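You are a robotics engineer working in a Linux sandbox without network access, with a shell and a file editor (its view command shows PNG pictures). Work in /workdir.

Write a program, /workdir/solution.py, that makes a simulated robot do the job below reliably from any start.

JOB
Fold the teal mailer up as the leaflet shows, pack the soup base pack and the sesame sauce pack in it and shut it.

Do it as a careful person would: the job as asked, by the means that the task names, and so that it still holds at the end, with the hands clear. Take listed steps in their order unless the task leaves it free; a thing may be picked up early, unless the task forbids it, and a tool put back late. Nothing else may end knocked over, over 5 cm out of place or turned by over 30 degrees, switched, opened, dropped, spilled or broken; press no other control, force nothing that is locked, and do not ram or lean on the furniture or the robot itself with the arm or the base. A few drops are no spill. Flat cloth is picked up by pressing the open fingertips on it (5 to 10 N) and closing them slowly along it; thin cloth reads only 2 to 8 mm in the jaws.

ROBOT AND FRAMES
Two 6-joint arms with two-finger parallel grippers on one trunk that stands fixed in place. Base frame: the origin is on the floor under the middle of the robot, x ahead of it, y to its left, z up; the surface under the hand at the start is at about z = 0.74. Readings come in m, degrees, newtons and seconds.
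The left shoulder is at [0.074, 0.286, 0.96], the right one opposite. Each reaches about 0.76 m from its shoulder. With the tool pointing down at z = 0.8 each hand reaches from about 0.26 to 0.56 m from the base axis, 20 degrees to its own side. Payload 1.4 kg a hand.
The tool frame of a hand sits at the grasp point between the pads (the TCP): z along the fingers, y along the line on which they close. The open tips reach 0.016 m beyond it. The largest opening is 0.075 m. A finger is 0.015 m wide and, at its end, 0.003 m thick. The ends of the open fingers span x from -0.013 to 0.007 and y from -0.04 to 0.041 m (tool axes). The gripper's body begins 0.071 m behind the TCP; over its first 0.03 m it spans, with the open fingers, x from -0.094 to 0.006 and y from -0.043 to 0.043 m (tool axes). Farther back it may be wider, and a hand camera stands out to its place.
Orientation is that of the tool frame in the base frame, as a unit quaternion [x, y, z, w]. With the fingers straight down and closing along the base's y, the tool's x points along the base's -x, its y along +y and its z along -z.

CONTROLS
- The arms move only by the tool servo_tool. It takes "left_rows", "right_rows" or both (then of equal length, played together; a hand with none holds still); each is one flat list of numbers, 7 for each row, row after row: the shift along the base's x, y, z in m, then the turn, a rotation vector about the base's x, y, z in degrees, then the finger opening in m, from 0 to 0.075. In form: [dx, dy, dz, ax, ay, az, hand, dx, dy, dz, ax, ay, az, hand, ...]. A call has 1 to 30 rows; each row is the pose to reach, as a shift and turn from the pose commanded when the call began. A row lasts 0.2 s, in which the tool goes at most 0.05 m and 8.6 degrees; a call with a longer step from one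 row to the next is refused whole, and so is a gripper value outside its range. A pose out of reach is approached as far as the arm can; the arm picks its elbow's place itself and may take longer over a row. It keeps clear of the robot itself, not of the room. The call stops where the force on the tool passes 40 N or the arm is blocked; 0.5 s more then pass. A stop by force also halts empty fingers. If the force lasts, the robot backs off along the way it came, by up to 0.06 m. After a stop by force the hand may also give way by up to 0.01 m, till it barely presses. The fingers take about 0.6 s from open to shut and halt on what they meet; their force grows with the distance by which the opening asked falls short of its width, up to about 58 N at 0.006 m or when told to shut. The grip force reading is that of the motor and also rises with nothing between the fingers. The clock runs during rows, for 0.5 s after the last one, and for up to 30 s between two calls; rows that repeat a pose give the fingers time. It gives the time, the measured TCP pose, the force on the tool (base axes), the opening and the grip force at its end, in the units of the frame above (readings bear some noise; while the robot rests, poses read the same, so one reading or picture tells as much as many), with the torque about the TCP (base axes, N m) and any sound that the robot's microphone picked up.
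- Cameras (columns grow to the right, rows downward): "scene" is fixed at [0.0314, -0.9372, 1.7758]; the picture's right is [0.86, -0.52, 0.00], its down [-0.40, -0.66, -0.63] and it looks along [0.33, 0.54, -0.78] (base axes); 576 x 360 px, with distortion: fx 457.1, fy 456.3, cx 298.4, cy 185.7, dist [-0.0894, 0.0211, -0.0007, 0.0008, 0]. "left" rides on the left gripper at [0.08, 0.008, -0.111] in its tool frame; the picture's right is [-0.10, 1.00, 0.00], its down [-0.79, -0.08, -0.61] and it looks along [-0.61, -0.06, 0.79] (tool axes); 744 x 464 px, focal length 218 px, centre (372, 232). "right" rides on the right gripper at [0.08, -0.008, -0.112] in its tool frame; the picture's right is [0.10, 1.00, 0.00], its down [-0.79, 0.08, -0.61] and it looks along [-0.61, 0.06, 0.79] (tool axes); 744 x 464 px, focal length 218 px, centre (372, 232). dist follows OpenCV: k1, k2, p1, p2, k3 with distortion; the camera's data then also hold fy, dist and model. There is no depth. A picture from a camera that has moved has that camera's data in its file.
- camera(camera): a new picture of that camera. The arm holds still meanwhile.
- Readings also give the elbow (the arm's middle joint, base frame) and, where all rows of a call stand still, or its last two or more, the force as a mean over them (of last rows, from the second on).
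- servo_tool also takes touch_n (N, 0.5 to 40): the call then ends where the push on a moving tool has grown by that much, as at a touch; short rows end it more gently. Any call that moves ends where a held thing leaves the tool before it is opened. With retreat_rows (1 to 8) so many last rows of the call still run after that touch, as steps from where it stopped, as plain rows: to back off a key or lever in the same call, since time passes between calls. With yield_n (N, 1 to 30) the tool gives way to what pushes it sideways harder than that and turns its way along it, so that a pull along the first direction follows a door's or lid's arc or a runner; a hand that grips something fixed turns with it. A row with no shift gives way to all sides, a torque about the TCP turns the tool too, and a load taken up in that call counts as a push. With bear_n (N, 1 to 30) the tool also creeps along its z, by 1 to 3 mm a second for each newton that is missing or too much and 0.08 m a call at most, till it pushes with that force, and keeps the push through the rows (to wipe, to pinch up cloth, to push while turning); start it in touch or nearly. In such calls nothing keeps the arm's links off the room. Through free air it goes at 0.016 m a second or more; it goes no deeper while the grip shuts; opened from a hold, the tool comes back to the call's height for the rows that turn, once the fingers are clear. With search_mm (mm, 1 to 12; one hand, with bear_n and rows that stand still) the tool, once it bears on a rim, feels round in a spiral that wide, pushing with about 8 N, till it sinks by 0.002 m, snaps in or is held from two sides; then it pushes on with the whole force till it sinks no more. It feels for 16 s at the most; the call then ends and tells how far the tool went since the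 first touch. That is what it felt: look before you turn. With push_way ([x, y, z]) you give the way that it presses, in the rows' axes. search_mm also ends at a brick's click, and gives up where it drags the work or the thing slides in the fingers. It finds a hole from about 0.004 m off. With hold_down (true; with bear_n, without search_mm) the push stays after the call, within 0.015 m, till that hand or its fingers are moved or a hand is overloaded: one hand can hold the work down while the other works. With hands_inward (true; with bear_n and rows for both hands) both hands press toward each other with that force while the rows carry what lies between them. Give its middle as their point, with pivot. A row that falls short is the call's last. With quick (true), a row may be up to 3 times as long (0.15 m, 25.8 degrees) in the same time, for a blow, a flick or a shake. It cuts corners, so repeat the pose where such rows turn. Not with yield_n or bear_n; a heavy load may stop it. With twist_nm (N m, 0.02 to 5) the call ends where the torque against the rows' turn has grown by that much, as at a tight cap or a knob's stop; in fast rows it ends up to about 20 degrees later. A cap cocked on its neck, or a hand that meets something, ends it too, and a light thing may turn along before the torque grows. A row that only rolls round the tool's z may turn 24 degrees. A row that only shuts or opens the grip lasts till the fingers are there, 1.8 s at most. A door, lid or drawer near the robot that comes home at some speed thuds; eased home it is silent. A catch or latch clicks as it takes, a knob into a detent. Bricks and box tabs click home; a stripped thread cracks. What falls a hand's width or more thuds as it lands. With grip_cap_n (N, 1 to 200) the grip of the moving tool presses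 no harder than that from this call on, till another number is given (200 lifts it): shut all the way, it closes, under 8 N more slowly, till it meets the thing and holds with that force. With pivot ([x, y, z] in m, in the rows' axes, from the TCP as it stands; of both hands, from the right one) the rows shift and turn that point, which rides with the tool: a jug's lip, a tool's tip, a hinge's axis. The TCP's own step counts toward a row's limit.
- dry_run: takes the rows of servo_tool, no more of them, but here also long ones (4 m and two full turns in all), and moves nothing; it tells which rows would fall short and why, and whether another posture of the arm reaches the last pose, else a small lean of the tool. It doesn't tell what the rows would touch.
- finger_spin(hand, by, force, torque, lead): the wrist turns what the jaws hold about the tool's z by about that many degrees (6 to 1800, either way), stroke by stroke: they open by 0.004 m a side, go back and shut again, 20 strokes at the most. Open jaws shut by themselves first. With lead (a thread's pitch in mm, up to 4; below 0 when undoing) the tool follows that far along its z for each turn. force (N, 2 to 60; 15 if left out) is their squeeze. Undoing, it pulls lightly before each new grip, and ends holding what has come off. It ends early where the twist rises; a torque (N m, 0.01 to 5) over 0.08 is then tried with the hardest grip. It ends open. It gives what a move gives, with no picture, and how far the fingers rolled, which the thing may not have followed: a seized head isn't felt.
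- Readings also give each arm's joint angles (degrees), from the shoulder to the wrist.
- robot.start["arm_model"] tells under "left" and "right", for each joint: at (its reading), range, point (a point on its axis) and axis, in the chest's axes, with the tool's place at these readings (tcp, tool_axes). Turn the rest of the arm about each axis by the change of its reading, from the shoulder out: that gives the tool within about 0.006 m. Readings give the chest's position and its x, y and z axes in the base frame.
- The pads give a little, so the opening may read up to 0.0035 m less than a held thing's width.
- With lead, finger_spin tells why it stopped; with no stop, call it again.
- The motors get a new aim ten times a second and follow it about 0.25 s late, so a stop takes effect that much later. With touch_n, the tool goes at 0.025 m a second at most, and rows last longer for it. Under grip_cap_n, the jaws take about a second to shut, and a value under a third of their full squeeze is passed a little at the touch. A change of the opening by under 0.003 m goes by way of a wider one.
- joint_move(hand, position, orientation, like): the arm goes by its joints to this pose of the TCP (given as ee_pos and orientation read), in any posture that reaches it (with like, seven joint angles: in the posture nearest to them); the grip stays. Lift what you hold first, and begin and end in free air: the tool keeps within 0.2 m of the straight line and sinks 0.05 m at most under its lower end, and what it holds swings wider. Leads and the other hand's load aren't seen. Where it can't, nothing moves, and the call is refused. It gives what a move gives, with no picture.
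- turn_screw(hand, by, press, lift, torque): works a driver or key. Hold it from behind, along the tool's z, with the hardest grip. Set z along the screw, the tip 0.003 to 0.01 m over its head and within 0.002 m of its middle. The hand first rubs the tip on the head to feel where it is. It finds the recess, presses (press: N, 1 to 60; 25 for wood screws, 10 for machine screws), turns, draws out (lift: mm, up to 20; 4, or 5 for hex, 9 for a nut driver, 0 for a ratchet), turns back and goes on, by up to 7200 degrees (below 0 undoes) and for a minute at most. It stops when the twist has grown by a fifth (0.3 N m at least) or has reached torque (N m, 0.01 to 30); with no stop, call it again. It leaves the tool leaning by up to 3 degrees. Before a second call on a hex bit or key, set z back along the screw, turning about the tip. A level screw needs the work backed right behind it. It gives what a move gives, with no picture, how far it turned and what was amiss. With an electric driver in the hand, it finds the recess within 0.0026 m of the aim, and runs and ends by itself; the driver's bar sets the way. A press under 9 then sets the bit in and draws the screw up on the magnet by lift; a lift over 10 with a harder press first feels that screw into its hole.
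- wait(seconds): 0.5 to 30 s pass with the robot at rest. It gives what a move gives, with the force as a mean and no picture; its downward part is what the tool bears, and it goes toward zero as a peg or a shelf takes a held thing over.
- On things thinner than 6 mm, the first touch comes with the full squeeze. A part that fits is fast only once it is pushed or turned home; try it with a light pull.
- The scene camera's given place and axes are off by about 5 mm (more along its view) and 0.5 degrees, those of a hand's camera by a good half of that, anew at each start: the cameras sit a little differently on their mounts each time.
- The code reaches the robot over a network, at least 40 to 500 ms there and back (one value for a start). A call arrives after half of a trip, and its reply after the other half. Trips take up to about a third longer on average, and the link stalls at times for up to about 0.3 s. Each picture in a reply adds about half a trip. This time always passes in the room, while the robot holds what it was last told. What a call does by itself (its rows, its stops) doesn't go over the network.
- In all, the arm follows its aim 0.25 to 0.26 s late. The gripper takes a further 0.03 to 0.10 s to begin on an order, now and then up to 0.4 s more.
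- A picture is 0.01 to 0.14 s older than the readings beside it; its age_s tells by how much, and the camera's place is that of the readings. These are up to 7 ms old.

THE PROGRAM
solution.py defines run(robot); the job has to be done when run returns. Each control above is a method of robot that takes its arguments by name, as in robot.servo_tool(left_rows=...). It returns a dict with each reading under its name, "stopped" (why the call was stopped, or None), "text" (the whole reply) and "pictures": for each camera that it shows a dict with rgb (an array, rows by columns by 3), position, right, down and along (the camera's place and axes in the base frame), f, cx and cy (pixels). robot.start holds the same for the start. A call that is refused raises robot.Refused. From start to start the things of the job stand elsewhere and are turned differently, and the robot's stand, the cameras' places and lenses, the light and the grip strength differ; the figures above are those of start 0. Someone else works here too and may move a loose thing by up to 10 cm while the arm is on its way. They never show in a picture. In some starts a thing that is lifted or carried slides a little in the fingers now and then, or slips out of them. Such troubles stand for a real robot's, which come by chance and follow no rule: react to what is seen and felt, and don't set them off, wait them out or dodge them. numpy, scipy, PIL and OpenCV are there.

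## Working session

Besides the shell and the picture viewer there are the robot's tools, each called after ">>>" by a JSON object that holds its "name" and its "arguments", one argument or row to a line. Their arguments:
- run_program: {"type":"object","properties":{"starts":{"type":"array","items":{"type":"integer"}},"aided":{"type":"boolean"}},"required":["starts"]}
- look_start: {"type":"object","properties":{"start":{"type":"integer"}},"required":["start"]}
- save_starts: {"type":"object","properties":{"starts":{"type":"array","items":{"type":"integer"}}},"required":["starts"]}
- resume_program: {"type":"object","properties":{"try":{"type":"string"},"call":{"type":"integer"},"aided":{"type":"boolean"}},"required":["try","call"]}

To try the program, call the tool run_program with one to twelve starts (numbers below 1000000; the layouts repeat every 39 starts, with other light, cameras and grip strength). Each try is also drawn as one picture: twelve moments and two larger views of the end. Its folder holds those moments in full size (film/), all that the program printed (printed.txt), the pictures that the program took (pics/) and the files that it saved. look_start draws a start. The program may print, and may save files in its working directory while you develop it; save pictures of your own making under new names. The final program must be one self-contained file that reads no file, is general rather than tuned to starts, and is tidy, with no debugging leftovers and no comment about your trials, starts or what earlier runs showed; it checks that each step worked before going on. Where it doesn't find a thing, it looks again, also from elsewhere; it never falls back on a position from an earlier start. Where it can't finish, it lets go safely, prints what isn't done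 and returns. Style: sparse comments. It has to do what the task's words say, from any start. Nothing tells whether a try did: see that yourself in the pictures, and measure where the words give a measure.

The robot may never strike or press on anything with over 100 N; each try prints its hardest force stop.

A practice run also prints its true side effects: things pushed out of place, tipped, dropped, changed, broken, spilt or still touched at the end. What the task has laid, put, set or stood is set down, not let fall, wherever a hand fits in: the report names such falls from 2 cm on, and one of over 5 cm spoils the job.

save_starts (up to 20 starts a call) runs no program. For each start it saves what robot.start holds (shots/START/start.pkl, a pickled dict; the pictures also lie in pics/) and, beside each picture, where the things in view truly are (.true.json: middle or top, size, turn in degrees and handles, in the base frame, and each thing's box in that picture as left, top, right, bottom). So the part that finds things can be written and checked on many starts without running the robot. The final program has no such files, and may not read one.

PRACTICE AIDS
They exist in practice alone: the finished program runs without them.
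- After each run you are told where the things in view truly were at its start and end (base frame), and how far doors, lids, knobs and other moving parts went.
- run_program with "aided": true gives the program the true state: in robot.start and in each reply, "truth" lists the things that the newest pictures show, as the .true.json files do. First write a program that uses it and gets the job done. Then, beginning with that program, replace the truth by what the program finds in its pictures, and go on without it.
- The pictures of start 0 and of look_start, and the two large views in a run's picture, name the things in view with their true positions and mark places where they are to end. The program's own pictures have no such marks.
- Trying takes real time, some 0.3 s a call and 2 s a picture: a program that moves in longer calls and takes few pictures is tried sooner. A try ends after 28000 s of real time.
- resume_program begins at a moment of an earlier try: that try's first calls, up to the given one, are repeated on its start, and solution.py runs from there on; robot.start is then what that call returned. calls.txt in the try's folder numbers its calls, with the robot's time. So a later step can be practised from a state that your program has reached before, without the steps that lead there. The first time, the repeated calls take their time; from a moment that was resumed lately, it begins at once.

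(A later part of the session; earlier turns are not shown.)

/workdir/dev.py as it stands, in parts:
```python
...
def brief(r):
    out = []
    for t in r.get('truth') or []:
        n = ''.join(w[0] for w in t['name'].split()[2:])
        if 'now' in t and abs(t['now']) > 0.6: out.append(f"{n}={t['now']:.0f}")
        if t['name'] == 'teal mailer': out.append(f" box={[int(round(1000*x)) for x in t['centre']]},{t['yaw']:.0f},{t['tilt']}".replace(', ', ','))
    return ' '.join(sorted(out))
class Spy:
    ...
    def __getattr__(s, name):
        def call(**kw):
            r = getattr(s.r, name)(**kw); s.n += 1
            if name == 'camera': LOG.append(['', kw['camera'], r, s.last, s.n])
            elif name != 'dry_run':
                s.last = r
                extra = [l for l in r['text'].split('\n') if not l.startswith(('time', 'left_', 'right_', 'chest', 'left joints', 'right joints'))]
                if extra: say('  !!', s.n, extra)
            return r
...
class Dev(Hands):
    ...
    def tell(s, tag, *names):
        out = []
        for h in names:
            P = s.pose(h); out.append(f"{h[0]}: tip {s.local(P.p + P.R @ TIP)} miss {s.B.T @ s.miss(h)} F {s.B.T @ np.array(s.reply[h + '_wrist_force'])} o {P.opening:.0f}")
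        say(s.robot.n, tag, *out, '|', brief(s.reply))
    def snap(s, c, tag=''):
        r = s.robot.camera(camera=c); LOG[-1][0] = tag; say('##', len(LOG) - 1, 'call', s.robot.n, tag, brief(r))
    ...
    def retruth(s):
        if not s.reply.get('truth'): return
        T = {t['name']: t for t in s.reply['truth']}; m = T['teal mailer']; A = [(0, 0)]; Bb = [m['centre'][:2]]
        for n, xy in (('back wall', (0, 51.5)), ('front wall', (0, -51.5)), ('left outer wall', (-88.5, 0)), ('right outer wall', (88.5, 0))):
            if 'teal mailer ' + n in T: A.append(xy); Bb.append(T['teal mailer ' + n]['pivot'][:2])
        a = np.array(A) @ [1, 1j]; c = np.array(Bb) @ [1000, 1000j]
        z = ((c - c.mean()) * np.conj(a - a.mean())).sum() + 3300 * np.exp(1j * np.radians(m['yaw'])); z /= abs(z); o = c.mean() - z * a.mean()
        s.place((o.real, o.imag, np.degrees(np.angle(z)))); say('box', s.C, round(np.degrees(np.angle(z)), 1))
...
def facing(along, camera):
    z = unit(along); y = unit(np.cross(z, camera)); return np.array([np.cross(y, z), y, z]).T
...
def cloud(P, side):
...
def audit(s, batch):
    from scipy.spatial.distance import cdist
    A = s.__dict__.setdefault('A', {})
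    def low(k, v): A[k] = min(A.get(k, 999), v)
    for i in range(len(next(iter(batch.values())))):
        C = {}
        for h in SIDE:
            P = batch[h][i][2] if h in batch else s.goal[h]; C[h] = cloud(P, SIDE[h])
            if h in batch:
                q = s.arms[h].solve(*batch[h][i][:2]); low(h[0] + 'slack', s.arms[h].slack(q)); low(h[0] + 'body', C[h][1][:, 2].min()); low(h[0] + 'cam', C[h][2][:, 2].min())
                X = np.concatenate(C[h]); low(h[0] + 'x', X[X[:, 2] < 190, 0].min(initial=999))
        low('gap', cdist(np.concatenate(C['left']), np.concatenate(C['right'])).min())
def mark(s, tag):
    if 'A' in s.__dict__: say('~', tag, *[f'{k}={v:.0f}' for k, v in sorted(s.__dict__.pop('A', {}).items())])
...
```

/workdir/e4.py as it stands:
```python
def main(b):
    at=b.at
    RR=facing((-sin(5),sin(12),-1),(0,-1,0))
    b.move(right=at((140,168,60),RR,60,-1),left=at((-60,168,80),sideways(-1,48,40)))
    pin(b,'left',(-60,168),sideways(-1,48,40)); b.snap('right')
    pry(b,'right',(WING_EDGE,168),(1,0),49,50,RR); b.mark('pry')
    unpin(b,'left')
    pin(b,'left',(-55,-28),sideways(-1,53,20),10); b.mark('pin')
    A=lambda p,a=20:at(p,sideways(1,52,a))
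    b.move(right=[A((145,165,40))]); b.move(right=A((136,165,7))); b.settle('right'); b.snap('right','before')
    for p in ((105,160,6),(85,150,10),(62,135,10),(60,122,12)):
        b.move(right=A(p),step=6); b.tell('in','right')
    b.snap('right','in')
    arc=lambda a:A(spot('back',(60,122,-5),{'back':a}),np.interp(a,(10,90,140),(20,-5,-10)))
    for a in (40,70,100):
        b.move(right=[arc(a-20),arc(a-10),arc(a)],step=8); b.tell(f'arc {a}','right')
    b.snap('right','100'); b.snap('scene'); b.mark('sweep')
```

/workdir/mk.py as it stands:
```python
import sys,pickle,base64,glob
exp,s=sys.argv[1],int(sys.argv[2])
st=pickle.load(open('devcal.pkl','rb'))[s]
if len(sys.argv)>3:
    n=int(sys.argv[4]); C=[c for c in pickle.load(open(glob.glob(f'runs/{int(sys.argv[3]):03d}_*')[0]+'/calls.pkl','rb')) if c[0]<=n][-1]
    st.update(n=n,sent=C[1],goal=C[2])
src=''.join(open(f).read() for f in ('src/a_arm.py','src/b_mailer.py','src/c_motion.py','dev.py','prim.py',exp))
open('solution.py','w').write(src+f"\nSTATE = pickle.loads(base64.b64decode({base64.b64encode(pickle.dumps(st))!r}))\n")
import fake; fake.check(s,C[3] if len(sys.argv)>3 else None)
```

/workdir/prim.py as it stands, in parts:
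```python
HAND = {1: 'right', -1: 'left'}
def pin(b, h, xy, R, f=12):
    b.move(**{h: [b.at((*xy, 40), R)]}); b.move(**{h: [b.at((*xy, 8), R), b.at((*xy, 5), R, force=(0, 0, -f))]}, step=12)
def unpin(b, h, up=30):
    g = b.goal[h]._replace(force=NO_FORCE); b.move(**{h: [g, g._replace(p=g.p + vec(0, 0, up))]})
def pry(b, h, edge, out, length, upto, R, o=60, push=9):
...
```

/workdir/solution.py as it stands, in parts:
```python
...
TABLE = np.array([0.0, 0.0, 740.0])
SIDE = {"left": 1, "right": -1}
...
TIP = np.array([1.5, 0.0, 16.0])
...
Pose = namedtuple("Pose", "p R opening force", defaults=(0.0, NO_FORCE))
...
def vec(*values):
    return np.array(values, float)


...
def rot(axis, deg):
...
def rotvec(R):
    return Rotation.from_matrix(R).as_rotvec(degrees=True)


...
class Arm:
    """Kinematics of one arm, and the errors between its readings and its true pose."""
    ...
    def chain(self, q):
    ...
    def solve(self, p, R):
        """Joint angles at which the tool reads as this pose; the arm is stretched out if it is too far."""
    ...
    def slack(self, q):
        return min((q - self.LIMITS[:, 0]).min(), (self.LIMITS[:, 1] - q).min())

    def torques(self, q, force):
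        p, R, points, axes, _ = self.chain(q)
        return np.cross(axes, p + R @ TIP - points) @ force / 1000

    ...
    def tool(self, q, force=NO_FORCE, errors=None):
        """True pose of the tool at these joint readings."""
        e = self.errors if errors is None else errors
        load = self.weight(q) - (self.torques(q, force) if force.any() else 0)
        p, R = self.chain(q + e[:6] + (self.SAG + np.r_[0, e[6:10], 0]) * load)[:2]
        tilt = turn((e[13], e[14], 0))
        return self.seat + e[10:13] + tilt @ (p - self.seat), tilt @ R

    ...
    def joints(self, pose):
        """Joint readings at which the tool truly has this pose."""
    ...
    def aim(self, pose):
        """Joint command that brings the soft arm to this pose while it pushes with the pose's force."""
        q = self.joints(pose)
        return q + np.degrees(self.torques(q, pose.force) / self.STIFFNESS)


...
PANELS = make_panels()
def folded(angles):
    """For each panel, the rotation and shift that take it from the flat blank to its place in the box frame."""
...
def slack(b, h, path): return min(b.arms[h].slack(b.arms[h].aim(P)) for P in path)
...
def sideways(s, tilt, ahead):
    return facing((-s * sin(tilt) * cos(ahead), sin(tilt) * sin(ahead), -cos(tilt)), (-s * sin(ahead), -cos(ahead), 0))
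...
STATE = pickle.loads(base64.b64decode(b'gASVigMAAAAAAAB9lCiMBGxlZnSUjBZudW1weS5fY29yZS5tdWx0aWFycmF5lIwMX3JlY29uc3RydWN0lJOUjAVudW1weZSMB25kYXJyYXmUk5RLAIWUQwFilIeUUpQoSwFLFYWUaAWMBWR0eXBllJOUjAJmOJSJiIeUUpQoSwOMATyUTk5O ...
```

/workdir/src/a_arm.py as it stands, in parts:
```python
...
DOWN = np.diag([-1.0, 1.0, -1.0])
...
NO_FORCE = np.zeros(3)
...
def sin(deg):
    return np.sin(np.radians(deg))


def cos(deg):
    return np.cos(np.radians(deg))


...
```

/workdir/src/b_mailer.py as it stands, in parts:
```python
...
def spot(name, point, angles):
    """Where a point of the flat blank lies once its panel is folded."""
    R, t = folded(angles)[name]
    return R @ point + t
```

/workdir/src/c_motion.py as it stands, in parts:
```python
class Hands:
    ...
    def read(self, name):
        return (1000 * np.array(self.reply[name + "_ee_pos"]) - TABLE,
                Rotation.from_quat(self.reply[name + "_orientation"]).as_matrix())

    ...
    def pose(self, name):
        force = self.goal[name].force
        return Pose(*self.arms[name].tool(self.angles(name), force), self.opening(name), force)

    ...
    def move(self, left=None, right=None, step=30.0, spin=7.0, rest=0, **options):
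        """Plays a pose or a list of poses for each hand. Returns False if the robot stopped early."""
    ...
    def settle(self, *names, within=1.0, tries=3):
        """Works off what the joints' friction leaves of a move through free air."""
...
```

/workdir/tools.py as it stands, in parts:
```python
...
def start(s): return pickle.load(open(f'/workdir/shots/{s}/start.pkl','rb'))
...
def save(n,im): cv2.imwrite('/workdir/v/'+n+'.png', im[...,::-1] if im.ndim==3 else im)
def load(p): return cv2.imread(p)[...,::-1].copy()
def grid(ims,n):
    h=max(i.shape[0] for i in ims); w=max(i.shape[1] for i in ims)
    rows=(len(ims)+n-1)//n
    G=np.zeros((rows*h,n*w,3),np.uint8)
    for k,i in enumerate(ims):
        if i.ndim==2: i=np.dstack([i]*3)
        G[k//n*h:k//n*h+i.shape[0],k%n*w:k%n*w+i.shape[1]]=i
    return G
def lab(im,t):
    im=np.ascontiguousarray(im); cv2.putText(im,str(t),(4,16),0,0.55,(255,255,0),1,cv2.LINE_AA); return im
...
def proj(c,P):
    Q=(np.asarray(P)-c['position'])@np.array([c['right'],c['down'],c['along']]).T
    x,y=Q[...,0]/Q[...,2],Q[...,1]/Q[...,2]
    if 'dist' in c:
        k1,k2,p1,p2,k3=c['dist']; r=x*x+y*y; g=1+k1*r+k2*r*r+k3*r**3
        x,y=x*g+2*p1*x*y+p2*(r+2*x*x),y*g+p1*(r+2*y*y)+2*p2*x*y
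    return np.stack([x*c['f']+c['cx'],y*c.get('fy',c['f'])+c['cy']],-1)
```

```bash
cd /workdir; ./ll 1 2 3 4
```

```text
 !! 3 ['stops so far: 1', 'stopped in row 9 (left hand): the arm was blocked; the commanded pose is now the measured one']
## 0 call 4 box=[376,-141,742],-92,0
 !! 5 ['stops so far: 1']
 !! 6 ['stops so far: 1']
 !! 7 ['stops so far: 1']
 !! 8 ['stops so far: 1']
8 push r: tip [46.4 164.3 7.8] miss [-49.9 -3.7 4.1] F [1.2 -2.5 3.2] o 60 | box=[363,-112,742],-83,0
 !! 9 ['stops so far: 1']
9 arc r: tip [35.3 154.9 25.7] miss [-43.6 -13.1 -15.6] F [1.3 -7.4 0.7] o 60 | box=[363,-110,742],-81,0
 !! 10 ['stops so far: 1']
10 off r: tip [106.6 166.6 36.2] miss [-1.7 -1.4 -4. ] F [0.4 1.5 -0.9] o 60 | box=[363,-110,742],-81,0
 !! 11 ['stops so far: 1']
 !! 12 ['stops so far: 1']
 !! 13 ['stops so far: 1']
 !! 14 ['stops so far: 1']
 !! 15 ['stops so far: 1']
 !! 16 ['stops so far: 1']
 !! 17 ['stops so far: 1']
 !! 18 ['stops so far: 1']
## 1 call 19 before box=[363,-110,741],-81,0
 !! 20 ['stops so far: 1']
20 in r: tip [103.9 159.4 6.5] miss [-1.1 -0.6 0.5] F [3.1 6.9 -2.9] o 0 | box=[363,-110,741],-81,0
 !! 21 ['stops so far: 1']
21 in r: tip [84.4 148.6 10.5] miss [-0.6 -1.4 0.5] F [1.1 2.9 -0.7] o 0 | box=[363,-110,741],-81,0
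 !! 22 ['stops so far: 1']
22 in r: tip [61.4 132.9 8.5] miss [-0.6 -2.1 -1.5] F [0.7 1.7 -1.2] o 0 | box=[363,-110,741],-81,0
 !! 23 ['stops so far: 1']
23 in r: tip [58.6 120.8 11.7] miss [-1.4 -1.2 -0.3] F [0.7 1.7 -1.6] o 0 | box=[363,-110,741],-81,0
## 2 call 24 in box=[363,-110,741],-81,0
 !! 25 ['stops so far: 1']
25 arc 40 r: tip [58.5 108.5 41.3] miss [-1.5 -1.2 -0.5] F [1.3 4.9 -2.4] o 0 | box=[363,-110,741],-81,0
 !! 26 ['stops so far: 1']
26 arc 70 r: tip [58.3 79.5 64.5] miss [-1.7 -2.3 -1.1] F [-0.9 -0.6 -1.1] o 0 | box=[363,-110,741],-81,0
 !! 27 ['stops so far: 1']
27 arc 100 r: tip [58.6 44.8 72. ] miss [-1.4 -0.9 -0. ] F [0.8 2.6 -0.9] o 0 | box=[363,-110,741],-81,0
## 3 call 28 100 box=[363,-110,741],-81,0
## 4 call 29 box=[363,-110,741],-81,0
```

View /workdir/v/a.png

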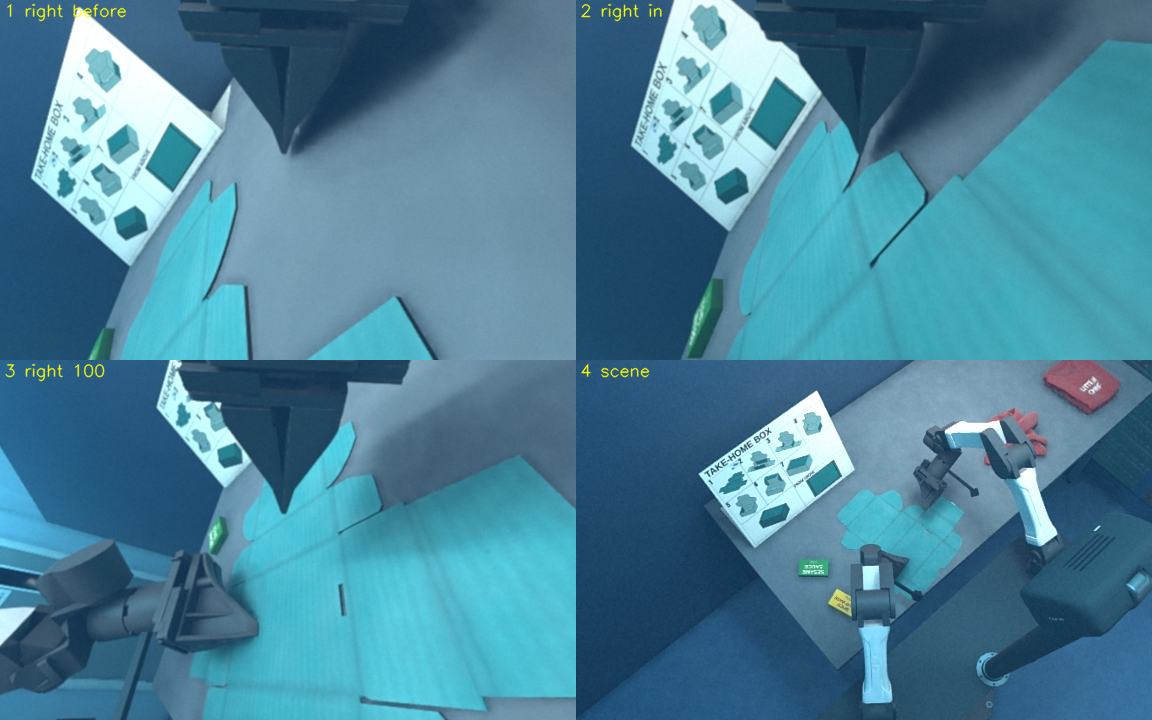

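```bash
cd /workdir; sed -i "s/'left joints', 'right joints'/'stops so far'/" dev.py; cat > m11.py <<'E'
import pickle,glob,runpy
globals().update(runpy.run_path('solution.py'))
for r in ('013','016'):
    C=pickle.load(open(f'runs/{r}_start38/calls.pkl','rb'))
    for h in SIDE:
        print(r,h,sorted([(round(np.linalg.norm(s[h][0]-(1000*np.array(rep[h+'_ee_pos'])-TABLE))),round(np.linalg.norm(rotvec(s[h][1]@Rotation.from_quat(rep[h+'_orientation']).as_matrix().T)))) for n,s,g,rep in C])[-2:])
a=Arm('left'); a.errors,a.mount=STATE['left']; B=rot('z',STATE['box'][2]); R=B@sideways(-1,48,40)
for f in (8,10,12):
    P=Pose(vec(*STATE['box'][:2],0)+B@vec(-60,168,5)-R@TIP,R,0,vec(0,0,-f))
    p,Q=a.chain(a.aim(P))[:2]; p0,Q0=a.chain(a.joints(P))[:2]; print(f,p-p0,np.linalg.norm(p-p0),np.linalg.norm(rotvec(Q@Q0.T)),a.aim(P)-a.joints(P))
E
python3 m11.py
```

```text
013 left [(100, 17), (100, 17)]
013 right [(38, 9), (40, 9)]
016 left [(72, 12), (72, 12)]
016 right [(23, 2), (39, 3)]
8 [-38.3  32.  -66.7] 83.36149430624221 13.158925799782612 [ 0.   3.4  2.1  7.7  2.7 -1.6]
10 [-49.4  41.  -81.2] 103.55346592043826 16.405628287457553 [ 0.   4.2  2.6  9.6  3.4 -2. ]
12 [-61.   50.4 -94.8] 123.45028651847282 19.634722521324907 [ 0.   5.1  3.1 11.4  4.  -2.3]
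```

```bash
cd /workdir; python3 - <<'E'
s=open('prim.py').read()
s=s.replace("def pin(b, h, xy, R, f=12):","def pin(b, h, xy, R, f=(0, 0, -8)):").replace("force=(0, 0, -f))]","force=f)]")
open('prim.py','w').write(s)
s=open('dev.py').read()
s=s.replace("low(h[0] + 'slack',","low(h[0] + 'off', -np.linalg.norm(batch[h][i][0] - s.arms[h].chain(s.arms[h].joints(P))[0])); low(h[0] + 'slack',")
open('dev.py','w').write(s)
s=open('e4.py').read()
s=s.replace("pin(b,'left',(-60,168),sideways(-1,48,40))","pin(b,'left',(-60,168),sideways(-1,48,40),(5,1,-12))").replace("sideways(-1,53,20),10)","sideways(-1,53,20),(3,1,-9))")
open('e4.py','w').write(s)
E
python3 mk.py e4.py 38
```

```text
~ pry gap=107 lbody=22 lcam=60 loff=-100 lslack=16 lx=306 rbody=73 rcam=92 roff=-55 rslack=18 rx=340
~ pin gap=130 lbody=15 lcam=51 loff=-86 lslack=46 lx=201
~ sweep gap=146 rbody=17 rcam=54 roff=-0 rslack=26 rx=318
fake ok
```

>>> {"name": "run_program", "arguments": {
  "starts": [38],
  "aided": true
}}

```text
start 38: the program ran to its end; ended at 43 s after 29 calls; force stops 0; side effects: kit box is still touched; picture: runs/020_start38/film.png
truly, at the start (base frame, m): teal mailer middle [0.376, -0.141, 0.741], turned -92.0 degrees; soup base pack middle [0.367, 0.159, 0.748], turned 19.0 degrees; teal mailer inside top [0.38, -0.141, 0.743], turned -92.0 degrees; sesame sauce pack middle [0.517, 0.159, 0.748], turned 48.0 degrees; teal mailer right front ear middle [0.292, -0.245, 0.741], turned to -0.0 degrees (shut 90.0, open 0.0); teal mailer right outer wall middle [0.371, -0.259, 0.741], turned to -0.0 degrees (shut 90.0, open 0.0); teal mailer front wall middle [0.295, -0.137, 0.741], turned to 0.0 degrees (shut 90.0, open 0.0); teal mailer right wall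 top middle [0.37, -0.291, 0.741], turned to -0.0 degrees (shut 90.0, open 0.0); teal mailer right inner wall middle [0.368, -0.323, 0.741], turned to -0.0 degrees (shut 90.0, open 0.0); teal mailer right back ear middle [0.451, -0.251, 0.741], turned to 0.0 degrees (shut 90.0, open 0.0); teal mailer back wall middle [0.457, -0.144, 0.741], turned to -0.0 degrees (shut 90.0, open 0.0); teal mailer left front ear middle [0.301, -0.03, 0.741], turned to -0.0 degrees (shut 90.0, open 0.0); teal mailer left outer wall middle [0.381, -0.023, 0.741], turned to -0.0 degrees (shut 90.0, open 0.0); teal mailer right lid wing middle [0.532, -0.246, 0.741], turned to 0.0 degrees (shut 90.0, open 0.0); teal mailer left back ear middle [0.46, -0.036, 0.741], turned to 0.0 degrees (shut 90.0, open 0.0); teal mailer lid middle [0.536, -0.147, 0.741], turned to -0.0 degrees (shut 90.0, open 0.0)
truly, at the end (base frame, m): teal mailer middle [0.376, -0.112, 0.741], turned -91.0 degrees; soup base pack middle [0.367, 0.159, 0.748], turned 19.0 degrees; teal mailer inside top [0.38, -0.112, 0.743], turned -91.0 degrees; sesame sauce pack middle [0.517, 0.159, 0.748], turned 48.0 degrees; teal mailer front wall middle [0.296, -0.111, 0.742], turned to 0.1 degrees (shut 90.0, open 0.0); teal mailer left outer wall middle [0.377, 0.006, 0.742], turned to 0.1 degrees (shut 90.0, open 0.0); teal mailer left front ear middle [0.298, -0.004, 0.742], turned to 0.0 degrees (shut 90.0, open 0.0); teal mailer right back ear middle [0.455, -0.22, 0.742], turned to 0.0 degrees (shut 90.0, open 0.0); teal mailer right outer wall middle [0.375, -0.23, 0.742], turned to 0.0 degrees (shut 90.0, open 0.0); teal mailer right wall top middle [0.375, -0.263, 0.742], turned to 0.0 degrees (shut 90.0, open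 0.0); teal mailer left wall top middle [0.378, 0.039, 0.742], turned to -0.0 degrees (shut 90.0, open 0.0); teal mailer right inner wall middle [0.374, -0.295, 0.742], turned to 0.0 degrees (shut 90.0, open 0.0); teal mailer back wall middle [0.457, -0.113, 0.741], turned to -0.0 degrees (shut 90.0, open 0.0); teal mailer left back ear middle [0.457, -0.005, 0.742], turned to 0.1 degrees (shut 90.0, open 0.0); teal mailer right lid wing middle [0.536, -0.212, 0.743], turned to 3.0 degrees (shut 90.0, open 0.0); teal mailer left inner wall middle [0.378, 0.071, 0.742], turned to -0.0 degrees (shut 90.0, open 0.0)
truly, parts that move: teal mailer right front ear turns from 90 (shut) to 0 (open) degrees: -0 at the start, -0 to -0 on the way, 0 at the end; teal mailer right outer wall turns from 90 (shut) to 0 (open) degrees: -0 at the start, -0 to -0 on the way, 0 at the end; teal mailer front wall turns from 90 (shut) to 0 (open) degrees: 0 at the start, 0 to 0.1 on the way, 0.1 at the end; teal mailer right wall top turns from 90 (shut) to 0 (open) degrees: -0 at the start, -0 to -0 on the way, 0 at the end; teal mailer right inner wall turns from 90 (shut) to 0 (open) degrees: -0 at the start, -0 to -0 on the way, 0 at the end; teal mailer right back ear turns from 90 (shut) to 0 (open) degrees: 0 at the start, 0 to 0 on the way, 0 at the end; teal mailer back wall turns from 90 (shut) to 0 (open) degrees: -0 at the start, -0 to -0 on the way, -0 at the end; teal mailer left front ear turns from 90 (shut) to 0 (open) degrees: -0 at the start, -0 to -0 on the way, 0 at the end
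```

```bash
cd /workdir; ./ll 1 2 3 4
```

```text
 !! 1 ["left joints allow a turn about the tool's z of: [190.0, -40.0]", "right joints allow a turn about the tool's z of: [110.0, -120.0]"]
 !! 2 ["left joints allow a turn about the tool's z of: [190.0, -40.0]"]
 !! 3 ["left joints allow a turn about the tool's z of: [190.0, -40.0]"]
## 0 call 4 box=[376,-141,742],-92,0
 !! 5 ["right joints allow a turn about the tool's z of: [110.0, -120.0]"]
 !! 6 ["right joints allow a turn about the tool's z of: [110.0, -120.0]"]
 !! 7 ["right joints allow a turn about the tool's z of: [110.0, -120.0]"]
 !! 8 ["right joints allow a turn about the tool's z of: [110.0, -120.0]"]
 !! 9 ["right joints allow a turn about the tool's z of: [110.0, -120.0]"]
 !! 10 ["right joints allow a turn about the tool's z of: [110.0, -130.0]"]
10 push r: tip [82.3 165.5 4.5] miss [-14. -2.5 0.7] F [7. -1.6 3.8] o 60 | box=[376,-128,742],-92,0
 !! 11 ["right joints allow a turn about the tool's z of: [110.0, -130.0]"]
11 arc r: tip [66.3 163.7 22.2] miss [-12.5 -4.3 -19.1] F [3.9 1.7 -0.3] o 60 | box=[375,-113,742],-92,0 rlw=19
 !! 12 ["right joints allow a turn about the tool's z of: [110.0, -120.0]"]
12 off r: tip [106.1 167.4 36.4] miss [-2.2 -0.6 -3.9] F [-0.5 -4.4 -0.5] o 60 | box=[375,-113,742],-92,0 rlw=4
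 !! 13 ["left joints allow a turn about the tool's z of: [190.0, -40.0]"]
 !! 14 ["left joints allow a turn about the tool's z of: [190.0, -50.0]"]
 !! 15 ["left joints allow a turn about the tool's z of: [190.0, -50.0]"]
 !! 16 ["right joints allow a turn about the tool's z of: [110.0, -130.0]"]
 !! 17 ["right joints allow a turn about the tool's z of: [110.0, -130.0]"]
 !! 18 ["right joints allow a turn about the tool's z of: [110.0, -130.0]"]
## 1 call 19 before box=[375,-113,741],-92,0 rlw=4
 !! 20 ["right joints allow a turn about the tool's z of: [100.0, -130.0]"]
20 in r: tip [102.5 157.9 1.9] miss [-2.5 -2.1 -4.1] F [2.1 2.1 -1.8] o 0 | box=[375,-113,741],-92,0 rlw=4
 !! 21 ["right joints allow a turn about the tool's z of: [100.0, -140.0]"]
21 in r: tip [91.1 153.1 5.3] miss [6.1 3.1 -4.7] F [2.2 3.1 -0.7] o 0 | box=[376,-112,741],-91,0 rlw=3
 !! 22 ["right joints allow a turn about the tool's z of: [90.0, -140.0]"]
22 in r: tip [63.1 134.9 5.2] miss [1.1 -0.1 -4.8] F [1.8 1.9 -1.5] o 0 | box=[376,-112,741],-91,0 rlw=2
 !! 23 ["right joints allow a turn about the tool's z of: [90.0, -140.0]"]
23 in r: tip [59.9 120.8 6. ] miss [-0.1 -1.2 -6. ] F [0.4 2.3 -0.9] o 0 | box=[376,-112,741],-91,0 rlw=3
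## 2 call 24 in box=[376,-112,741],-91,0 rlw=3
 !! 25 ["right joints allow a turn about the tool's z of: [110.0, -130.0]"]
25 arc 40 r: tip [58.8 107. 37.6] miss [-1.2 -2.6 -4.3] F [0.8 2.4 -2.7] o 0 | box=[376,-112,741],-91,0 rlw=3
 !! 26 ["right joints allow a turn about the tool's z of: [130.0, -110.0]"]
26 arc 70 r: tip [57.8 80.4 61.3] miss [-2.2 -1.3 -4.2] F [0.2 0.8 -0.4] o 0 | box=[376,-112,741],-91,0 rlw=3
 !! 27 ["right joints allow a turn about the tool's z of: [140.0, -100.0]"]
27 arc 100 r: tip [59.4 44.6 68.3] miss [-0.6 -1.1 -3.8] F [0.8 2.7 1.3] o 0 | box=[376,-112,741],-91,0 rlw=3
## 3 call 28 100 box=[376,-112,741],-91,0 rlw=3
## 4 call 29 box=[376,-112,741],-91,0 rlw=3
```

View /workdir/v/a.png

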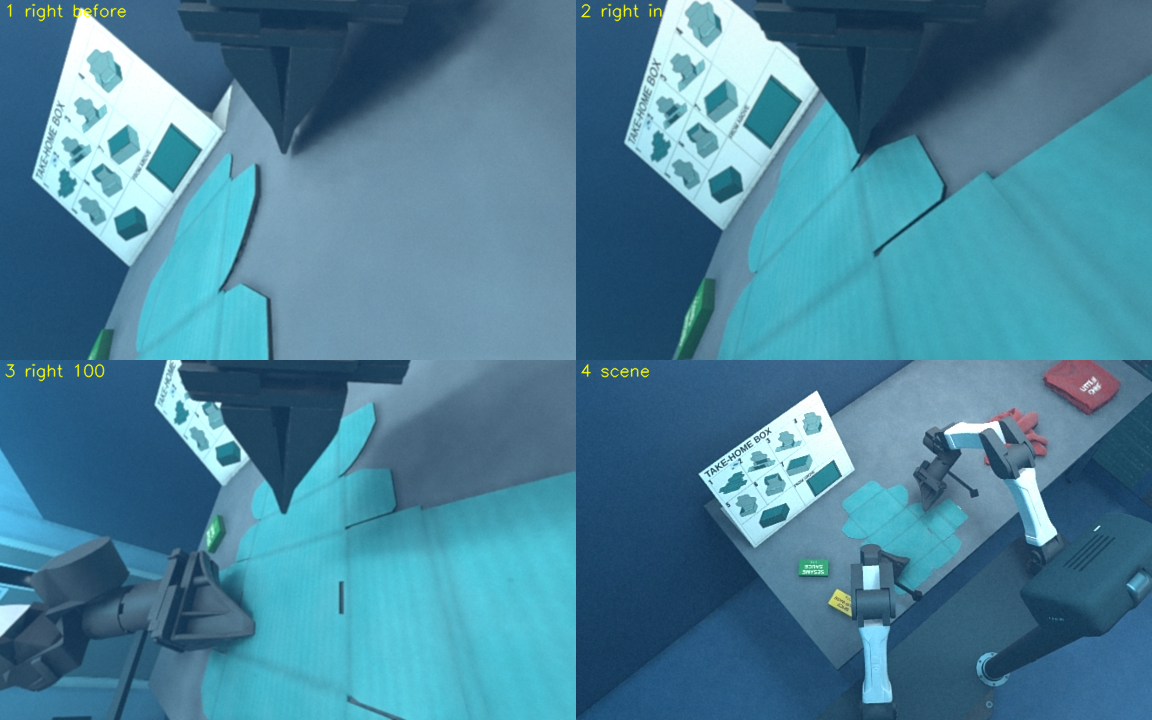

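```bash
cd /workdir; sed -i "s/'stops so far'/'stops so far', 'left joints', 'right joints'/" dev.py; cat > rd.py <<'E'
import pickle,glob,runpy,sys
d=glob.glob(f'runs/{int(sys.argv[1]):03d}_*')[0]
globals().update(runpy.run_path(d+'/solution.py'))
h=sys.argv[2]; a=Arm(h); a.errors,a.mount=STATE[h]; B=rot('z',STATE['box'][2]); C0=vec(*STATE['box'][:2],0)
for n,s,g,rep in pickle.load(open(d+'/calls.pkl','rb')):
    if str(n) not in sys.argv[3:]: continue
    q=np.delete(np.array(rep[h+'_joint angles']),2); p,R=a.tool(q,g[h][3]); p1,R1=a.tool(q)
    tau=np.radians(a.solve(*s[h])-q)*a.STIFFNESS
    J=np.array([a.torques(q,e) for e in np.eye(3)]).T; W=1/vec(.4,.4,.4,.08,.08,.08)
    F=np.linalg.lstsq(J*W[:,None],tau*W,rcond=None)[0]
    print(n,'tip',B.T@(p+R@TIP-C0),'nosag',B.T@(p1+R1@TIP-C0),'Fread',-B.T@rep[h+'_wrist_force'],'Fspring',B.T@F,np.round(100*(tau-J@F)),brief(rep))
E
python3 rd.py 20 left 2 3 9 10 11 12 15 21; python3 rd.py 13 left 2 6 7 9
```

```text
2 tip [-60.5 165.4  43.8] nosag [-60.5 165.4  43.8] Fread [-0.  -1.7 -1.8] Fspring [ 1.6  1.2 -1.8] [ -37.   58. -187.   10.   -6.   -3.]  box=[376,-141,741],-92,0
3 tip [-52.8 160.5   6.9] nosag [-55.6 155.7  -1. ] Fread [  3.1   2.7 -10.7] Fspring [  3.9   1.1 -12. ] [ -49.   58. -149.    7.   -7.   -1.]  box=[376,-141,742],-92,0
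9 tip [-52.6 160.8   7.2] nosag [-55.5 155.9  -0.7] Fread [  1.3  -1.1 -10.7] Fspring [  3.8   1.  -12. ] [ -48.   57. -151.    7.   -7.   -1.]  box=[376,-141,742],-92,0
10 tip [-49.5 157.5   7.3] nosag [-52.4 152.7  -0.5] Fread [ 1.4 -0.8 -8.7] Fspring [  3.2   1.1 -11.7] [ -56.   66. -150.    6.   -8.   -0.]  box=[376,-128,742],-92,0
11 tip [-49.5 157.5   7.3] nosag [-52.4 152.7  -0.5] Fread [  1.6  -0.3 -10.4] Fspring [  3.2   1.1 -11.7] [ -56.   66. -150.    6.   -8.   -0.]  box=[375,-113,742],-92,0 rlw=19
12 tip [-49.3 157.7   7.6] nosag [-52.2 153.   -0.3] Fread [ 2.  -0.3 -9.9] Fspring [  3.1   1.1 -11.7] [ -55.   65. -152.    7.   -8.    0.]  box=[375,-113,742],-92,0 rlw=4
15 tip [-53.3 -28.4   6.9] nosag [-55.8 -29.3   3. ] Fread [ 4.4  0.8 -7.7] Fspring [ 2.9  1.1 -8.9] [-15.  41.  27.  -6.  -2.  -1.]  box=[375,-113,741],-92,0 rlw=4
21 tip [-53.4 -28.1   6.7] nosag [-55.9 -29.    2.9] Fread [ 2.3  0.6 -8.6] Fspring [ 2.8  1.1 -8.9] [-17.  42.  25.  -6.  -2.  -1.]  box=[376,-112,741],-91,0 rlw=3
2 tip [-38.9 -27.6   8.6] nosag [-45.6 -32.7   1.7] Fread [ -0.    1.  -15.7] Fspring [  1.2   1.5 -16.6] [17. -8. 31. -2.  2. -0.]  box=[376,-141,741],-92,0
6 tip [-38.9 -27.5   8.6] nosag [-45.6 -32.7   1.7] Fread [  1.1  -0.2 -16.6] Fspring [  1.2   1.5 -16.6] [16. -8. 31. -2.  2.  1.]  box=[376,-141,741],-92,0
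7 tip [-39.3 -27.8   8.4] nosag [-45.9 -32.9   1.5] Fread [  0.9   0.  -16.8] Fspring [  1.3   1.5 -16.6] [16. -9. 33. -2.  2.  1.]  box=[376,-140,741],-92,0 riw=8 rwt=8
9 tip [-39.8 -27.1   8.4] nosag [-46.4 -32.2   1.5] Fread [  0.5   0.4 -15.9] Fspring [  1.3   1.5 -16.6] [27. -8. 33. -2.  3.  1.]  box=[376,-140,741],-92,0 riw=40 rwt=11
```

```bash
cd /workdir; python3 - <<'E'
from tools import *
import glob
L=pickle.load(open('runs/020_start38/log.pkl','rb'))
im=L[0][2]['pictures']['right']['rgb'][::-1,::-1]
f=sorted(glob.glob('runs/020_start38/film/*')); print(f[3],f[4])
save('a',grid([im,cv2.resize(load(f[4])[80:340,120:520],None,fx=1.8,fy=1.8)],2))
E
```

```text
runs/020_start38/film/03_11s.png runs/020_start38/film/04_16s.png
```

View /workdir/v/a.png

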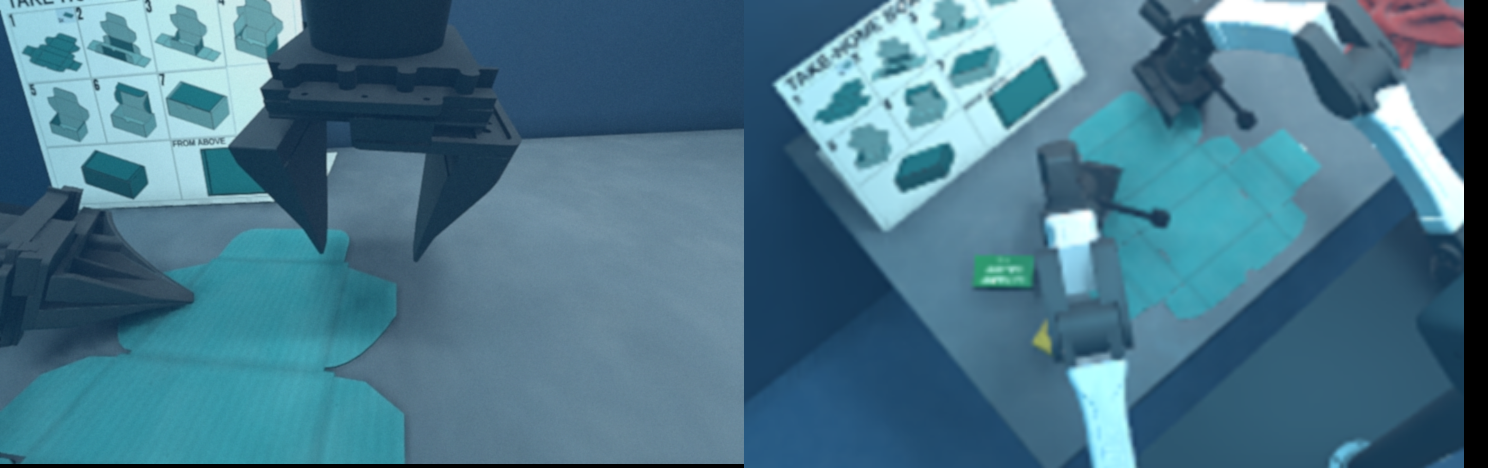

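```bash
cd /workdir; cat > m8.py <<'E'
from tools import *
C=[start(s)['pictures']['scene'] for s in range(39)]
ims=[]
for z in (0.86,0.89,0.92):
    X,Y=np.meshgrid(np.arange(0.35,-0.2,-0.0025),np.arange(0.6,-0.6,-0.0025),indexing='ij'); A=[]
    for c in C:
        uv=proj(c,np.stack([X,Y,0*X+z],-1)).astype(np.float32)
        g=c['rgb'].astype(np.float32).mean(2); A.append(cv2.remap(g/np.percentile(g,98),uv[...,0],uv[...,1],cv2.INTER_LINEAR,borderValue=np.nan))
    im=np.dstack([np.nan_to_num(np.nanmedian(A,0)*500).clip(0,255).astype(np.uint8)]*3)
    for x in (0,.1,.2,.3):
        for y in (-.4,-.2,0,.2,.4): cv2.drawMarker(im,(int((0.6-y)/0.0025),int((0.35-x)/0.0025)),(255,255,0) if x else (255,0,0),0,6)
    ims.append(lab(im,z))
save('a',grid(ims,3))
E
python3 m8.py 2>/dev/null
```

```text
(no output)
```

View /workdir/v/a.png

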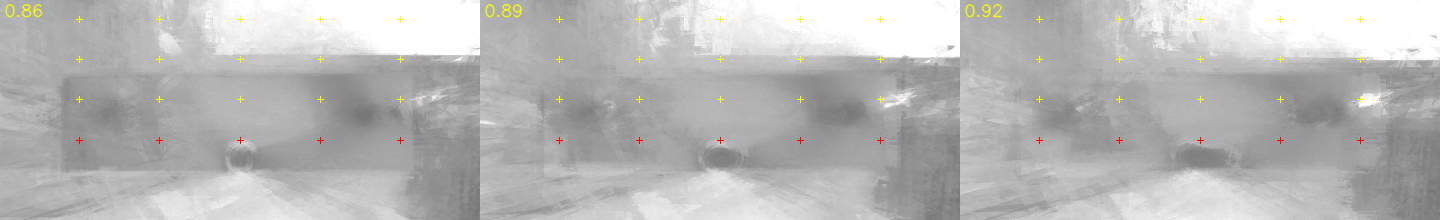

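```bash
cd /workdir; sed -i 's/X\[X\[:, 2\] < 190, 0\]/X[X[:, 2] < 135, 0]/' dev.py; cat > e4.py <<'E'
def main(b):
    at=b.at
    b.move(left=Pose(vec(300,250,200),DOWN,75))
    for k,(R,o,f) in enumerate(((facing((0,0,-1),(0,-1,0)),0,5),(facing((0,0,-1),(0,-1,0)),75,12),(facing((0,sin(25),-cos(25)),(0,-1,0)),0,6),(sideways(1,45,10),0,6),(sideways(1,15,10),0,6))):
        d=-30*(-1)**k
        b.move(right=[at((0,0,40),R,o),at((0,0,6),R,o)],step=15,rest=2); b.snap('right')
        b.move(right=at((0,0,4),R,o,0,(0,0,-f)),rest=2); b.tell(f'down {k}','right'); b.snap('right')
        for j in (1,2):
            b.move(right=at((d*j,0,4),R,o,0,(0,0,-f)),step=5,rest=2); b.tell('drag','right')
        P=b.pose('right'); b.move(right=[P._replace(force=NO_FORCE),P._replace(p=P.p+vec(0,0,40),force=NO_FORCE)]); b.retruth()
E
python3 mk.py e4.py 38
```

```text
fake ok
```

>>> {"name": "run_program", "arguments": {
  "starts": [38],
  "aided": true
}}

```text
start 38: the program ran to its end; ended at 59 s after 36 calls; force stops 0; side effects: none; picture: runs/021_start38/film.png
truly, at the start (base frame, m): teal mailer middle [0.376, -0.141, 0.741], turned -92.0 degrees; soup base pack middle [0.367, 0.159, 0.748], turned 19.0 degrees; teal mailer inside top [0.38, -0.141, 0.743], turned -92.0 degrees; sesame sauce pack middle [0.517, 0.159, 0.748], turned 48.0 degrees; teal mailer right front ear middle [0.292, -0.245, 0.741], turned to -0.0 degrees (shut 90.0, open 0.0); teal mailer right outer wall middle [0.371, -0.259, 0.741], turned to -0.0 degrees (shut 90.0, open 0.0); teal mailer front wall middle [0.295, -0.137, 0.741], turned to 0.0 degrees (shut 90.0, open 0.0); teal mailer right wall top middle [0.37, -0.291, 0.741], turned to -0.0 degrees (shut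 90.0, open 0.0); teal mailer right inner wall middle [0.368, -0.323, 0.741], turned to -0.0 degrees (shut 90.0, open 0.0); teal mailer right back ear middle [0.451, -0.251, 0.741], turned to 0.0 degrees (shut 90.0, open 0.0); teal mailer back wall middle [0.457, -0.144, 0.741], turned to -0.0 degrees (shut 90.0, open 0.0); teal mailer left front ear middle [0.301, -0.03, 0.741], turned to -0.0 degrees (shut 90.0, open 0.0); teal mailer left outer wall middle [0.381, -0.023, 0.741], turned to -0.0 degrees (shut 90.0, open 0.0); teal mailer right lid wing middle [0.532, -0.246, 0.741], turned to 0.0 degrees (shut 90.0, open 0.0); teal mailer left back ear middle [0.46, -0.036, 0.741], turned to 0.0 degrees (shut 90.0, open 0.0); teal mailer lid middle [0.536, -0.147, 0.741], turned to -0.0 degrees (shut 90.0, open 0.0)
truly, at the end (base frame, m): teal mailer middle [0.381, -0.1, 0.742], turned -93.0 degrees; soup base pack middle [0.367, 0.159, 0.748], turned 19.0 degrees; teal mailer inside top [0.385, -0.1, 0.743], turned -93.0 degrees; sesame sauce pack middle [0.517, 0.159, 0.748], turned 48.0 degrees; teal mailer back wall middle [0.462, -0.103, 0.741], turned to 0.0 degrees (shut 90.0, open 0.0); teal mailer front wall middle [0.301, -0.096, 0.742], turned to 0.1 degrees (shut 90.0, open 0.0); teal mailer left outer wall middle [0.387, 0.018, 0.742], turned to 0.0 degrees (shut 90.0, open 0.0); teal mailer right outer wall middle [0.376, -0.218, 0.742], turned to 0.0 degrees (shut 90.0, open 0.0); teal mailer left back ear middle [0.466, 0.004, 0.742], turned to 0.0 degrees (shut 90.0, open 0.0); teal mailer left front ear middle [0.307, 0.011, 0.742], turned to 0.0 degrees (shut 90.0, open 0.0); teal mailer right back ear middle [0.456, -0.211, 0.742], turned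 to 0.0 degrees (shut 90.0, open 0.0); teal mailer right front ear middle [0.297, -0.203, 0.742], turned to 0.0 degrees (shut 90.0, open 0.0); teal mailer left wall top middle [0.388, 0.051, 0.742], turned to 0.0 degrees (shut 90.0, open 0.0); teal mailer right wall top middle [0.374, -0.25, 0.742], turned to 0.0 degrees (shut 90.0, open 0.0); teal mailer lid middle [0.542, -0.107, 0.742], turned to -0.0 degrees (shut 90.0, open 0.0); teal mailer left inner wall middle [0.39, 0.083, 0.742], turned to 0.0 degrees (shut 90.0, open 0.0)
truly, parts that move: teal mailer right front ear turns from 90 (shut) to 0 (open) degrees: -0 at the start, -0 to -0 on the way, 0 at the end; teal mailer right outer wall turns from 90 (shut) to 0 (open) degrees: -0 at the start, -0 to 0.2 on the way, 0 at the end; teal mailer front wall turns from 90 (shut) to 0 (open) degrees: 0 at the start, 0 to 0.1 on the way, 0.1 at the end; teal mailer right wall top turns from 90 (shut) to 0 (open) degrees: -0 at the start, -0 to -0 on the way, 0 at the end; teal mailer right inner wall turns from 90 (shut) to 0 (open) degrees: -0 at the start, -0 to -0 on the way, -0 at the end; teal mailer right back ear turns from 90 (shut) to 0 (open) degrees: 0 at the start, 0 to 0 on the way, 0 at the end; teal mailer back wall turns from 90 (shut) to 0 (open) degrees: -0 at the start, -0 to -0 on the way, 0 at the end; teal mailer left front ear turns from 90 (shut) to 0 (open) degrees: -0 at the start, -0 to -0 on the way, 0 at the end
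```

```bash
cd /workdir; ./ll | grep -v '^##'
```

```text
4 down 0 r: tip [0.4 2.1 3.7] miss [0.4 2.1 -0.3] F [0.7 0.3 4.9] o 0 | box=[376,-141,741],-92,0
6 drag r: tip [-18.3 0.2 3.3] miss [11.7 0.2 -0.7] F [2.1 -0.8 3.8] o 0 | box=[375,-128,741],-93,0
7 drag r: tip [-47. 0.4 3.1] miss [13. 0.4 -0.9] F [2.5 -0.8 4.8] o 0 | box=[375,-106,741],-94,0
box [375. -106. 0.] -93.8
11 down 1 r: tip [0.3 1. 4.2] miss [0.3 1. 0.2] F [-0.3 -0.6 13.5] o 75 | box=[375,-106,741],-94,0
13 drag r: tip [6.9 4.6 7.1] miss [-23.1 4.6 3.1] F [-5.7 0.1 12.1] o 74 | box=[376,-111,741],-93,0
14 drag r: tip [34.2 11.7 6.9] miss [-25.8 11.7 2.9] F [-4.6 -0.3 11. ] o 74 | box=[381,-133,741],-92,0
box [380.6 -133.2 0. ] -92.2
18 down 2 r: tip [-1.7 -0.1 6.3] miss [-1.7 -0.1 2.3] F [0.4 -0.4 6.2] o 0 | box=[381,-133,741],-92,0
20 drag r: tip [-6.3 -1.5 6.3] miss [23.7 -1.5 2.3] F [3.8 -0.7 7.9] o 0 | box=[380,-132,741],-92,0
21 drag r: tip [-27.9 -1.9 5.9] miss [32.1 -1.9 1.9] F [4.3 -0.9 10.2] o 0 | box=[382,-117,741],-93,0
box [381.6 -116.2 0. ] -92.9
25 down 3 r: tip [1.1 -0.3 5.5] miss [1.1 -0.3 1.5] F [0.1 -0.9 7.2] o 0 | box=[382,-116,741],-93,0
27 drag r: tip [25. 2.4 5.4] miss [-5. 2.4 1.4] F [-2.6 0.3 3.3] o 0 | box=[381,-124,741],-92,0
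28 drag r: tip [55.8 1.8 5.9] miss [-4.2 1.8 1.9] F [-1.9 0. 4.4] o 0 | box=[380,-134,741],-92,0
box [379.8 -134. 0. ] -92.0
32 down 4 r: tip [0.2 -0.3 4.4] miss [0.2 -0.3 0.4] F [0.2 -1.3 6.6] o 0 | box=[380,-134,741],-92,0
34 drag r: tip [-14. 0.3 4.1] miss [16. 0.3 0.1] F [3.2 -0.7 8.4] o 0 | box=[381,-124,741],-92,0
35 drag r: tip [-43.6 0.2 4.2] miss [16.4 0.2 0.2] F [3.8 -0.4 7.6] o 0 | box=[381,-100,741],-93,0
box [381.2 -99.8 0. ] -92.7
```

```bash
cd /workdir; cat >> dev.py <<'E'
def panel_gap(X, angles, names):
    F = folded(angles); out = {}
    for n in names:
        R, t = F[n]; Q = (X - t) @ R; poly = PANELS[n].outline.astype(np.float32)
        a = poly; e = np.roll(a, -1, 0) - a; d = Q[:, None, :2] - a
        u = np.clip((d * e).sum(2) / (e * e).sum(1), 0, 1); edge = np.linalg.norm(d - u[..., None] * e, axis=2).min(1)
        edge[(e[:, 0] * d[..., 1] - e[:, 1] * d[..., 0] > 0).all(1)] = 0
        out[n] = np.hypot(edge, Q[:, 2] - 1.5).min() - 1.5
    return out
E
python3 mk.py e4.py 38; cat > m12.py <<'E'
import runpy,itertools
globals().update(runpy.run_path('solution.py'))
a=Arm('left'); res=[]
for tx,ty,tilt,ahead,roll in itertools.product((-60,-30,0),(-90,-65,-35),(45,52,58),(0,20,40,60),(-30,0,30,150,180,210)):
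    R=sideways(-1,tilt,ahead)@rot('z',roll); P=Pose(vec(tx,ty,5)-R@TIP,R); C=cloud(P,1); X=np.concatenate(C)
    if min(C[1][:,2].min(),C[2][:,2].min())<12 or C[0][40:,2].min()<4: continue
    near=X[X[:,2]<135,1].min()
    g=min(min(panel_gap(X,{'back':an,'lid':3},('back','lid','tuck','wing-','back ear-')).values()) for an in range(100,143,3))
    B=rot('z',-90); sl=min(a.slack(a.solve(vec(x,-130,0)+B@P.p,B@R)) for x in (330,430))
    if sl>3 and g>6: res.append((round(180-near),round(g),tx,ty,tilt,ahead,roll))
for tx in (-60,-30,0): print(sorted(r for r in res if r[2]==tx)[:9])
E
python3 m12.py
```

```text
fake ok
[(391, 8, -60, -90, 45, 20, 150), (394, 14, -60, -90, 52, 20, 150), (395, 7, -60, -90, 45, 40, 150), (395, 15, -60, -90, 45, 20, 180), (397, 25, -60, -90, 52, 20, 180), (416, 13, -60, -65, 52, 40, 180), (422, 17, -60, -90, 45, 40, 180), (424, 16, -60, -90, 52, 40, 150), (438, 20, -60, -90, 45, 60, 180)]
[(397, 7, -30, -90, 52, 20, 180), (422, 8, -30, -90, 45, 40, 180), (424, 12, -30, -90, 52, 40, 150), (438, 14, -30, -90, 45, 60, 180), (439, 10, -30, -65, 52, 60, 180), (441, 17, -30, -90, 52, 40, 180), (448, 7, -30, -90, 52, 60, 150), (464, 24, -30, -90, 52, 60, 180)]
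[(424, 12, 0, -90, 52, 40, 150), (438, 14, 0, -90, 45, 60, 180), (439, 10, 0, -65, 52, 60, 180), (441, 8, 0, -90, 52, 40, 180), (448, 7, 0, -90, 52, 60, 150), (464, 24, 0, -90, 52, 60, 180)]
```

```bash
cd /workdir; cat > e4.py <<'E'
def main(b):
    at=b.at
    RR=facing((-sin(5),sin(5),-1),(0,-1,0)); RL=sideways(-1,35,35)
    b.move(right=at((140,70,60),RR,60,-1),left=at((-35,30,80),RL))
    pin(b,'left',(-35,30),RL,(3,0,-14)); b.snap('right')
    pry(b,'right',(131.6,68),(1,0),46,35,RR,push=6); b.mark('pry'); b.retruth()
    unpin(b,'left',12)
    pin(b,'left',(-20,-15),sideways(-1,45,45),(2,2,-12)); b.mark('pin')
    A=lambda p,a=5:at(p,sideways(1,55,a))
    b.move(right=[A((150,85,40))]); b.move(right=A((140,85,7))); b.settle('right'); b.snap('right','before')
    for p in ((115,88,5),(95,92,6),(80,95,7),(60,100,8)):
        b.move(right=A(p),step=6); b.tell('in','right')
    b.snap('right','in')
    arc=lambda a:A(spot('back',(60,101,-5),{'back':a}),np.interp(a,(10,90,140),(5,-10,-15)))
    for a in (40,70,100):
        b.move(right=[arc(a-20),arc(a-10),arc(a)],step=8); b.tell(f'arc {a}','right')
    b.snap('right','100'); b.snap('scene'); b.mark('sweep')
E
python3 mk.py e4.py 38
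```

```text
~ pry gap=92 lbody=41 lcam=83 loff=-97 lslack=16 lx=253 rbody=75 rcam=107 roff=-32 rslack=18 rx=321
~ pin gap=111 lbody=27 lcam=66 loff=-92 lslack=28 lx=191
~ sweep gap=107 rbody=12 rcam=47 roff=-0 rslack=18 rx=323
fake ok
```

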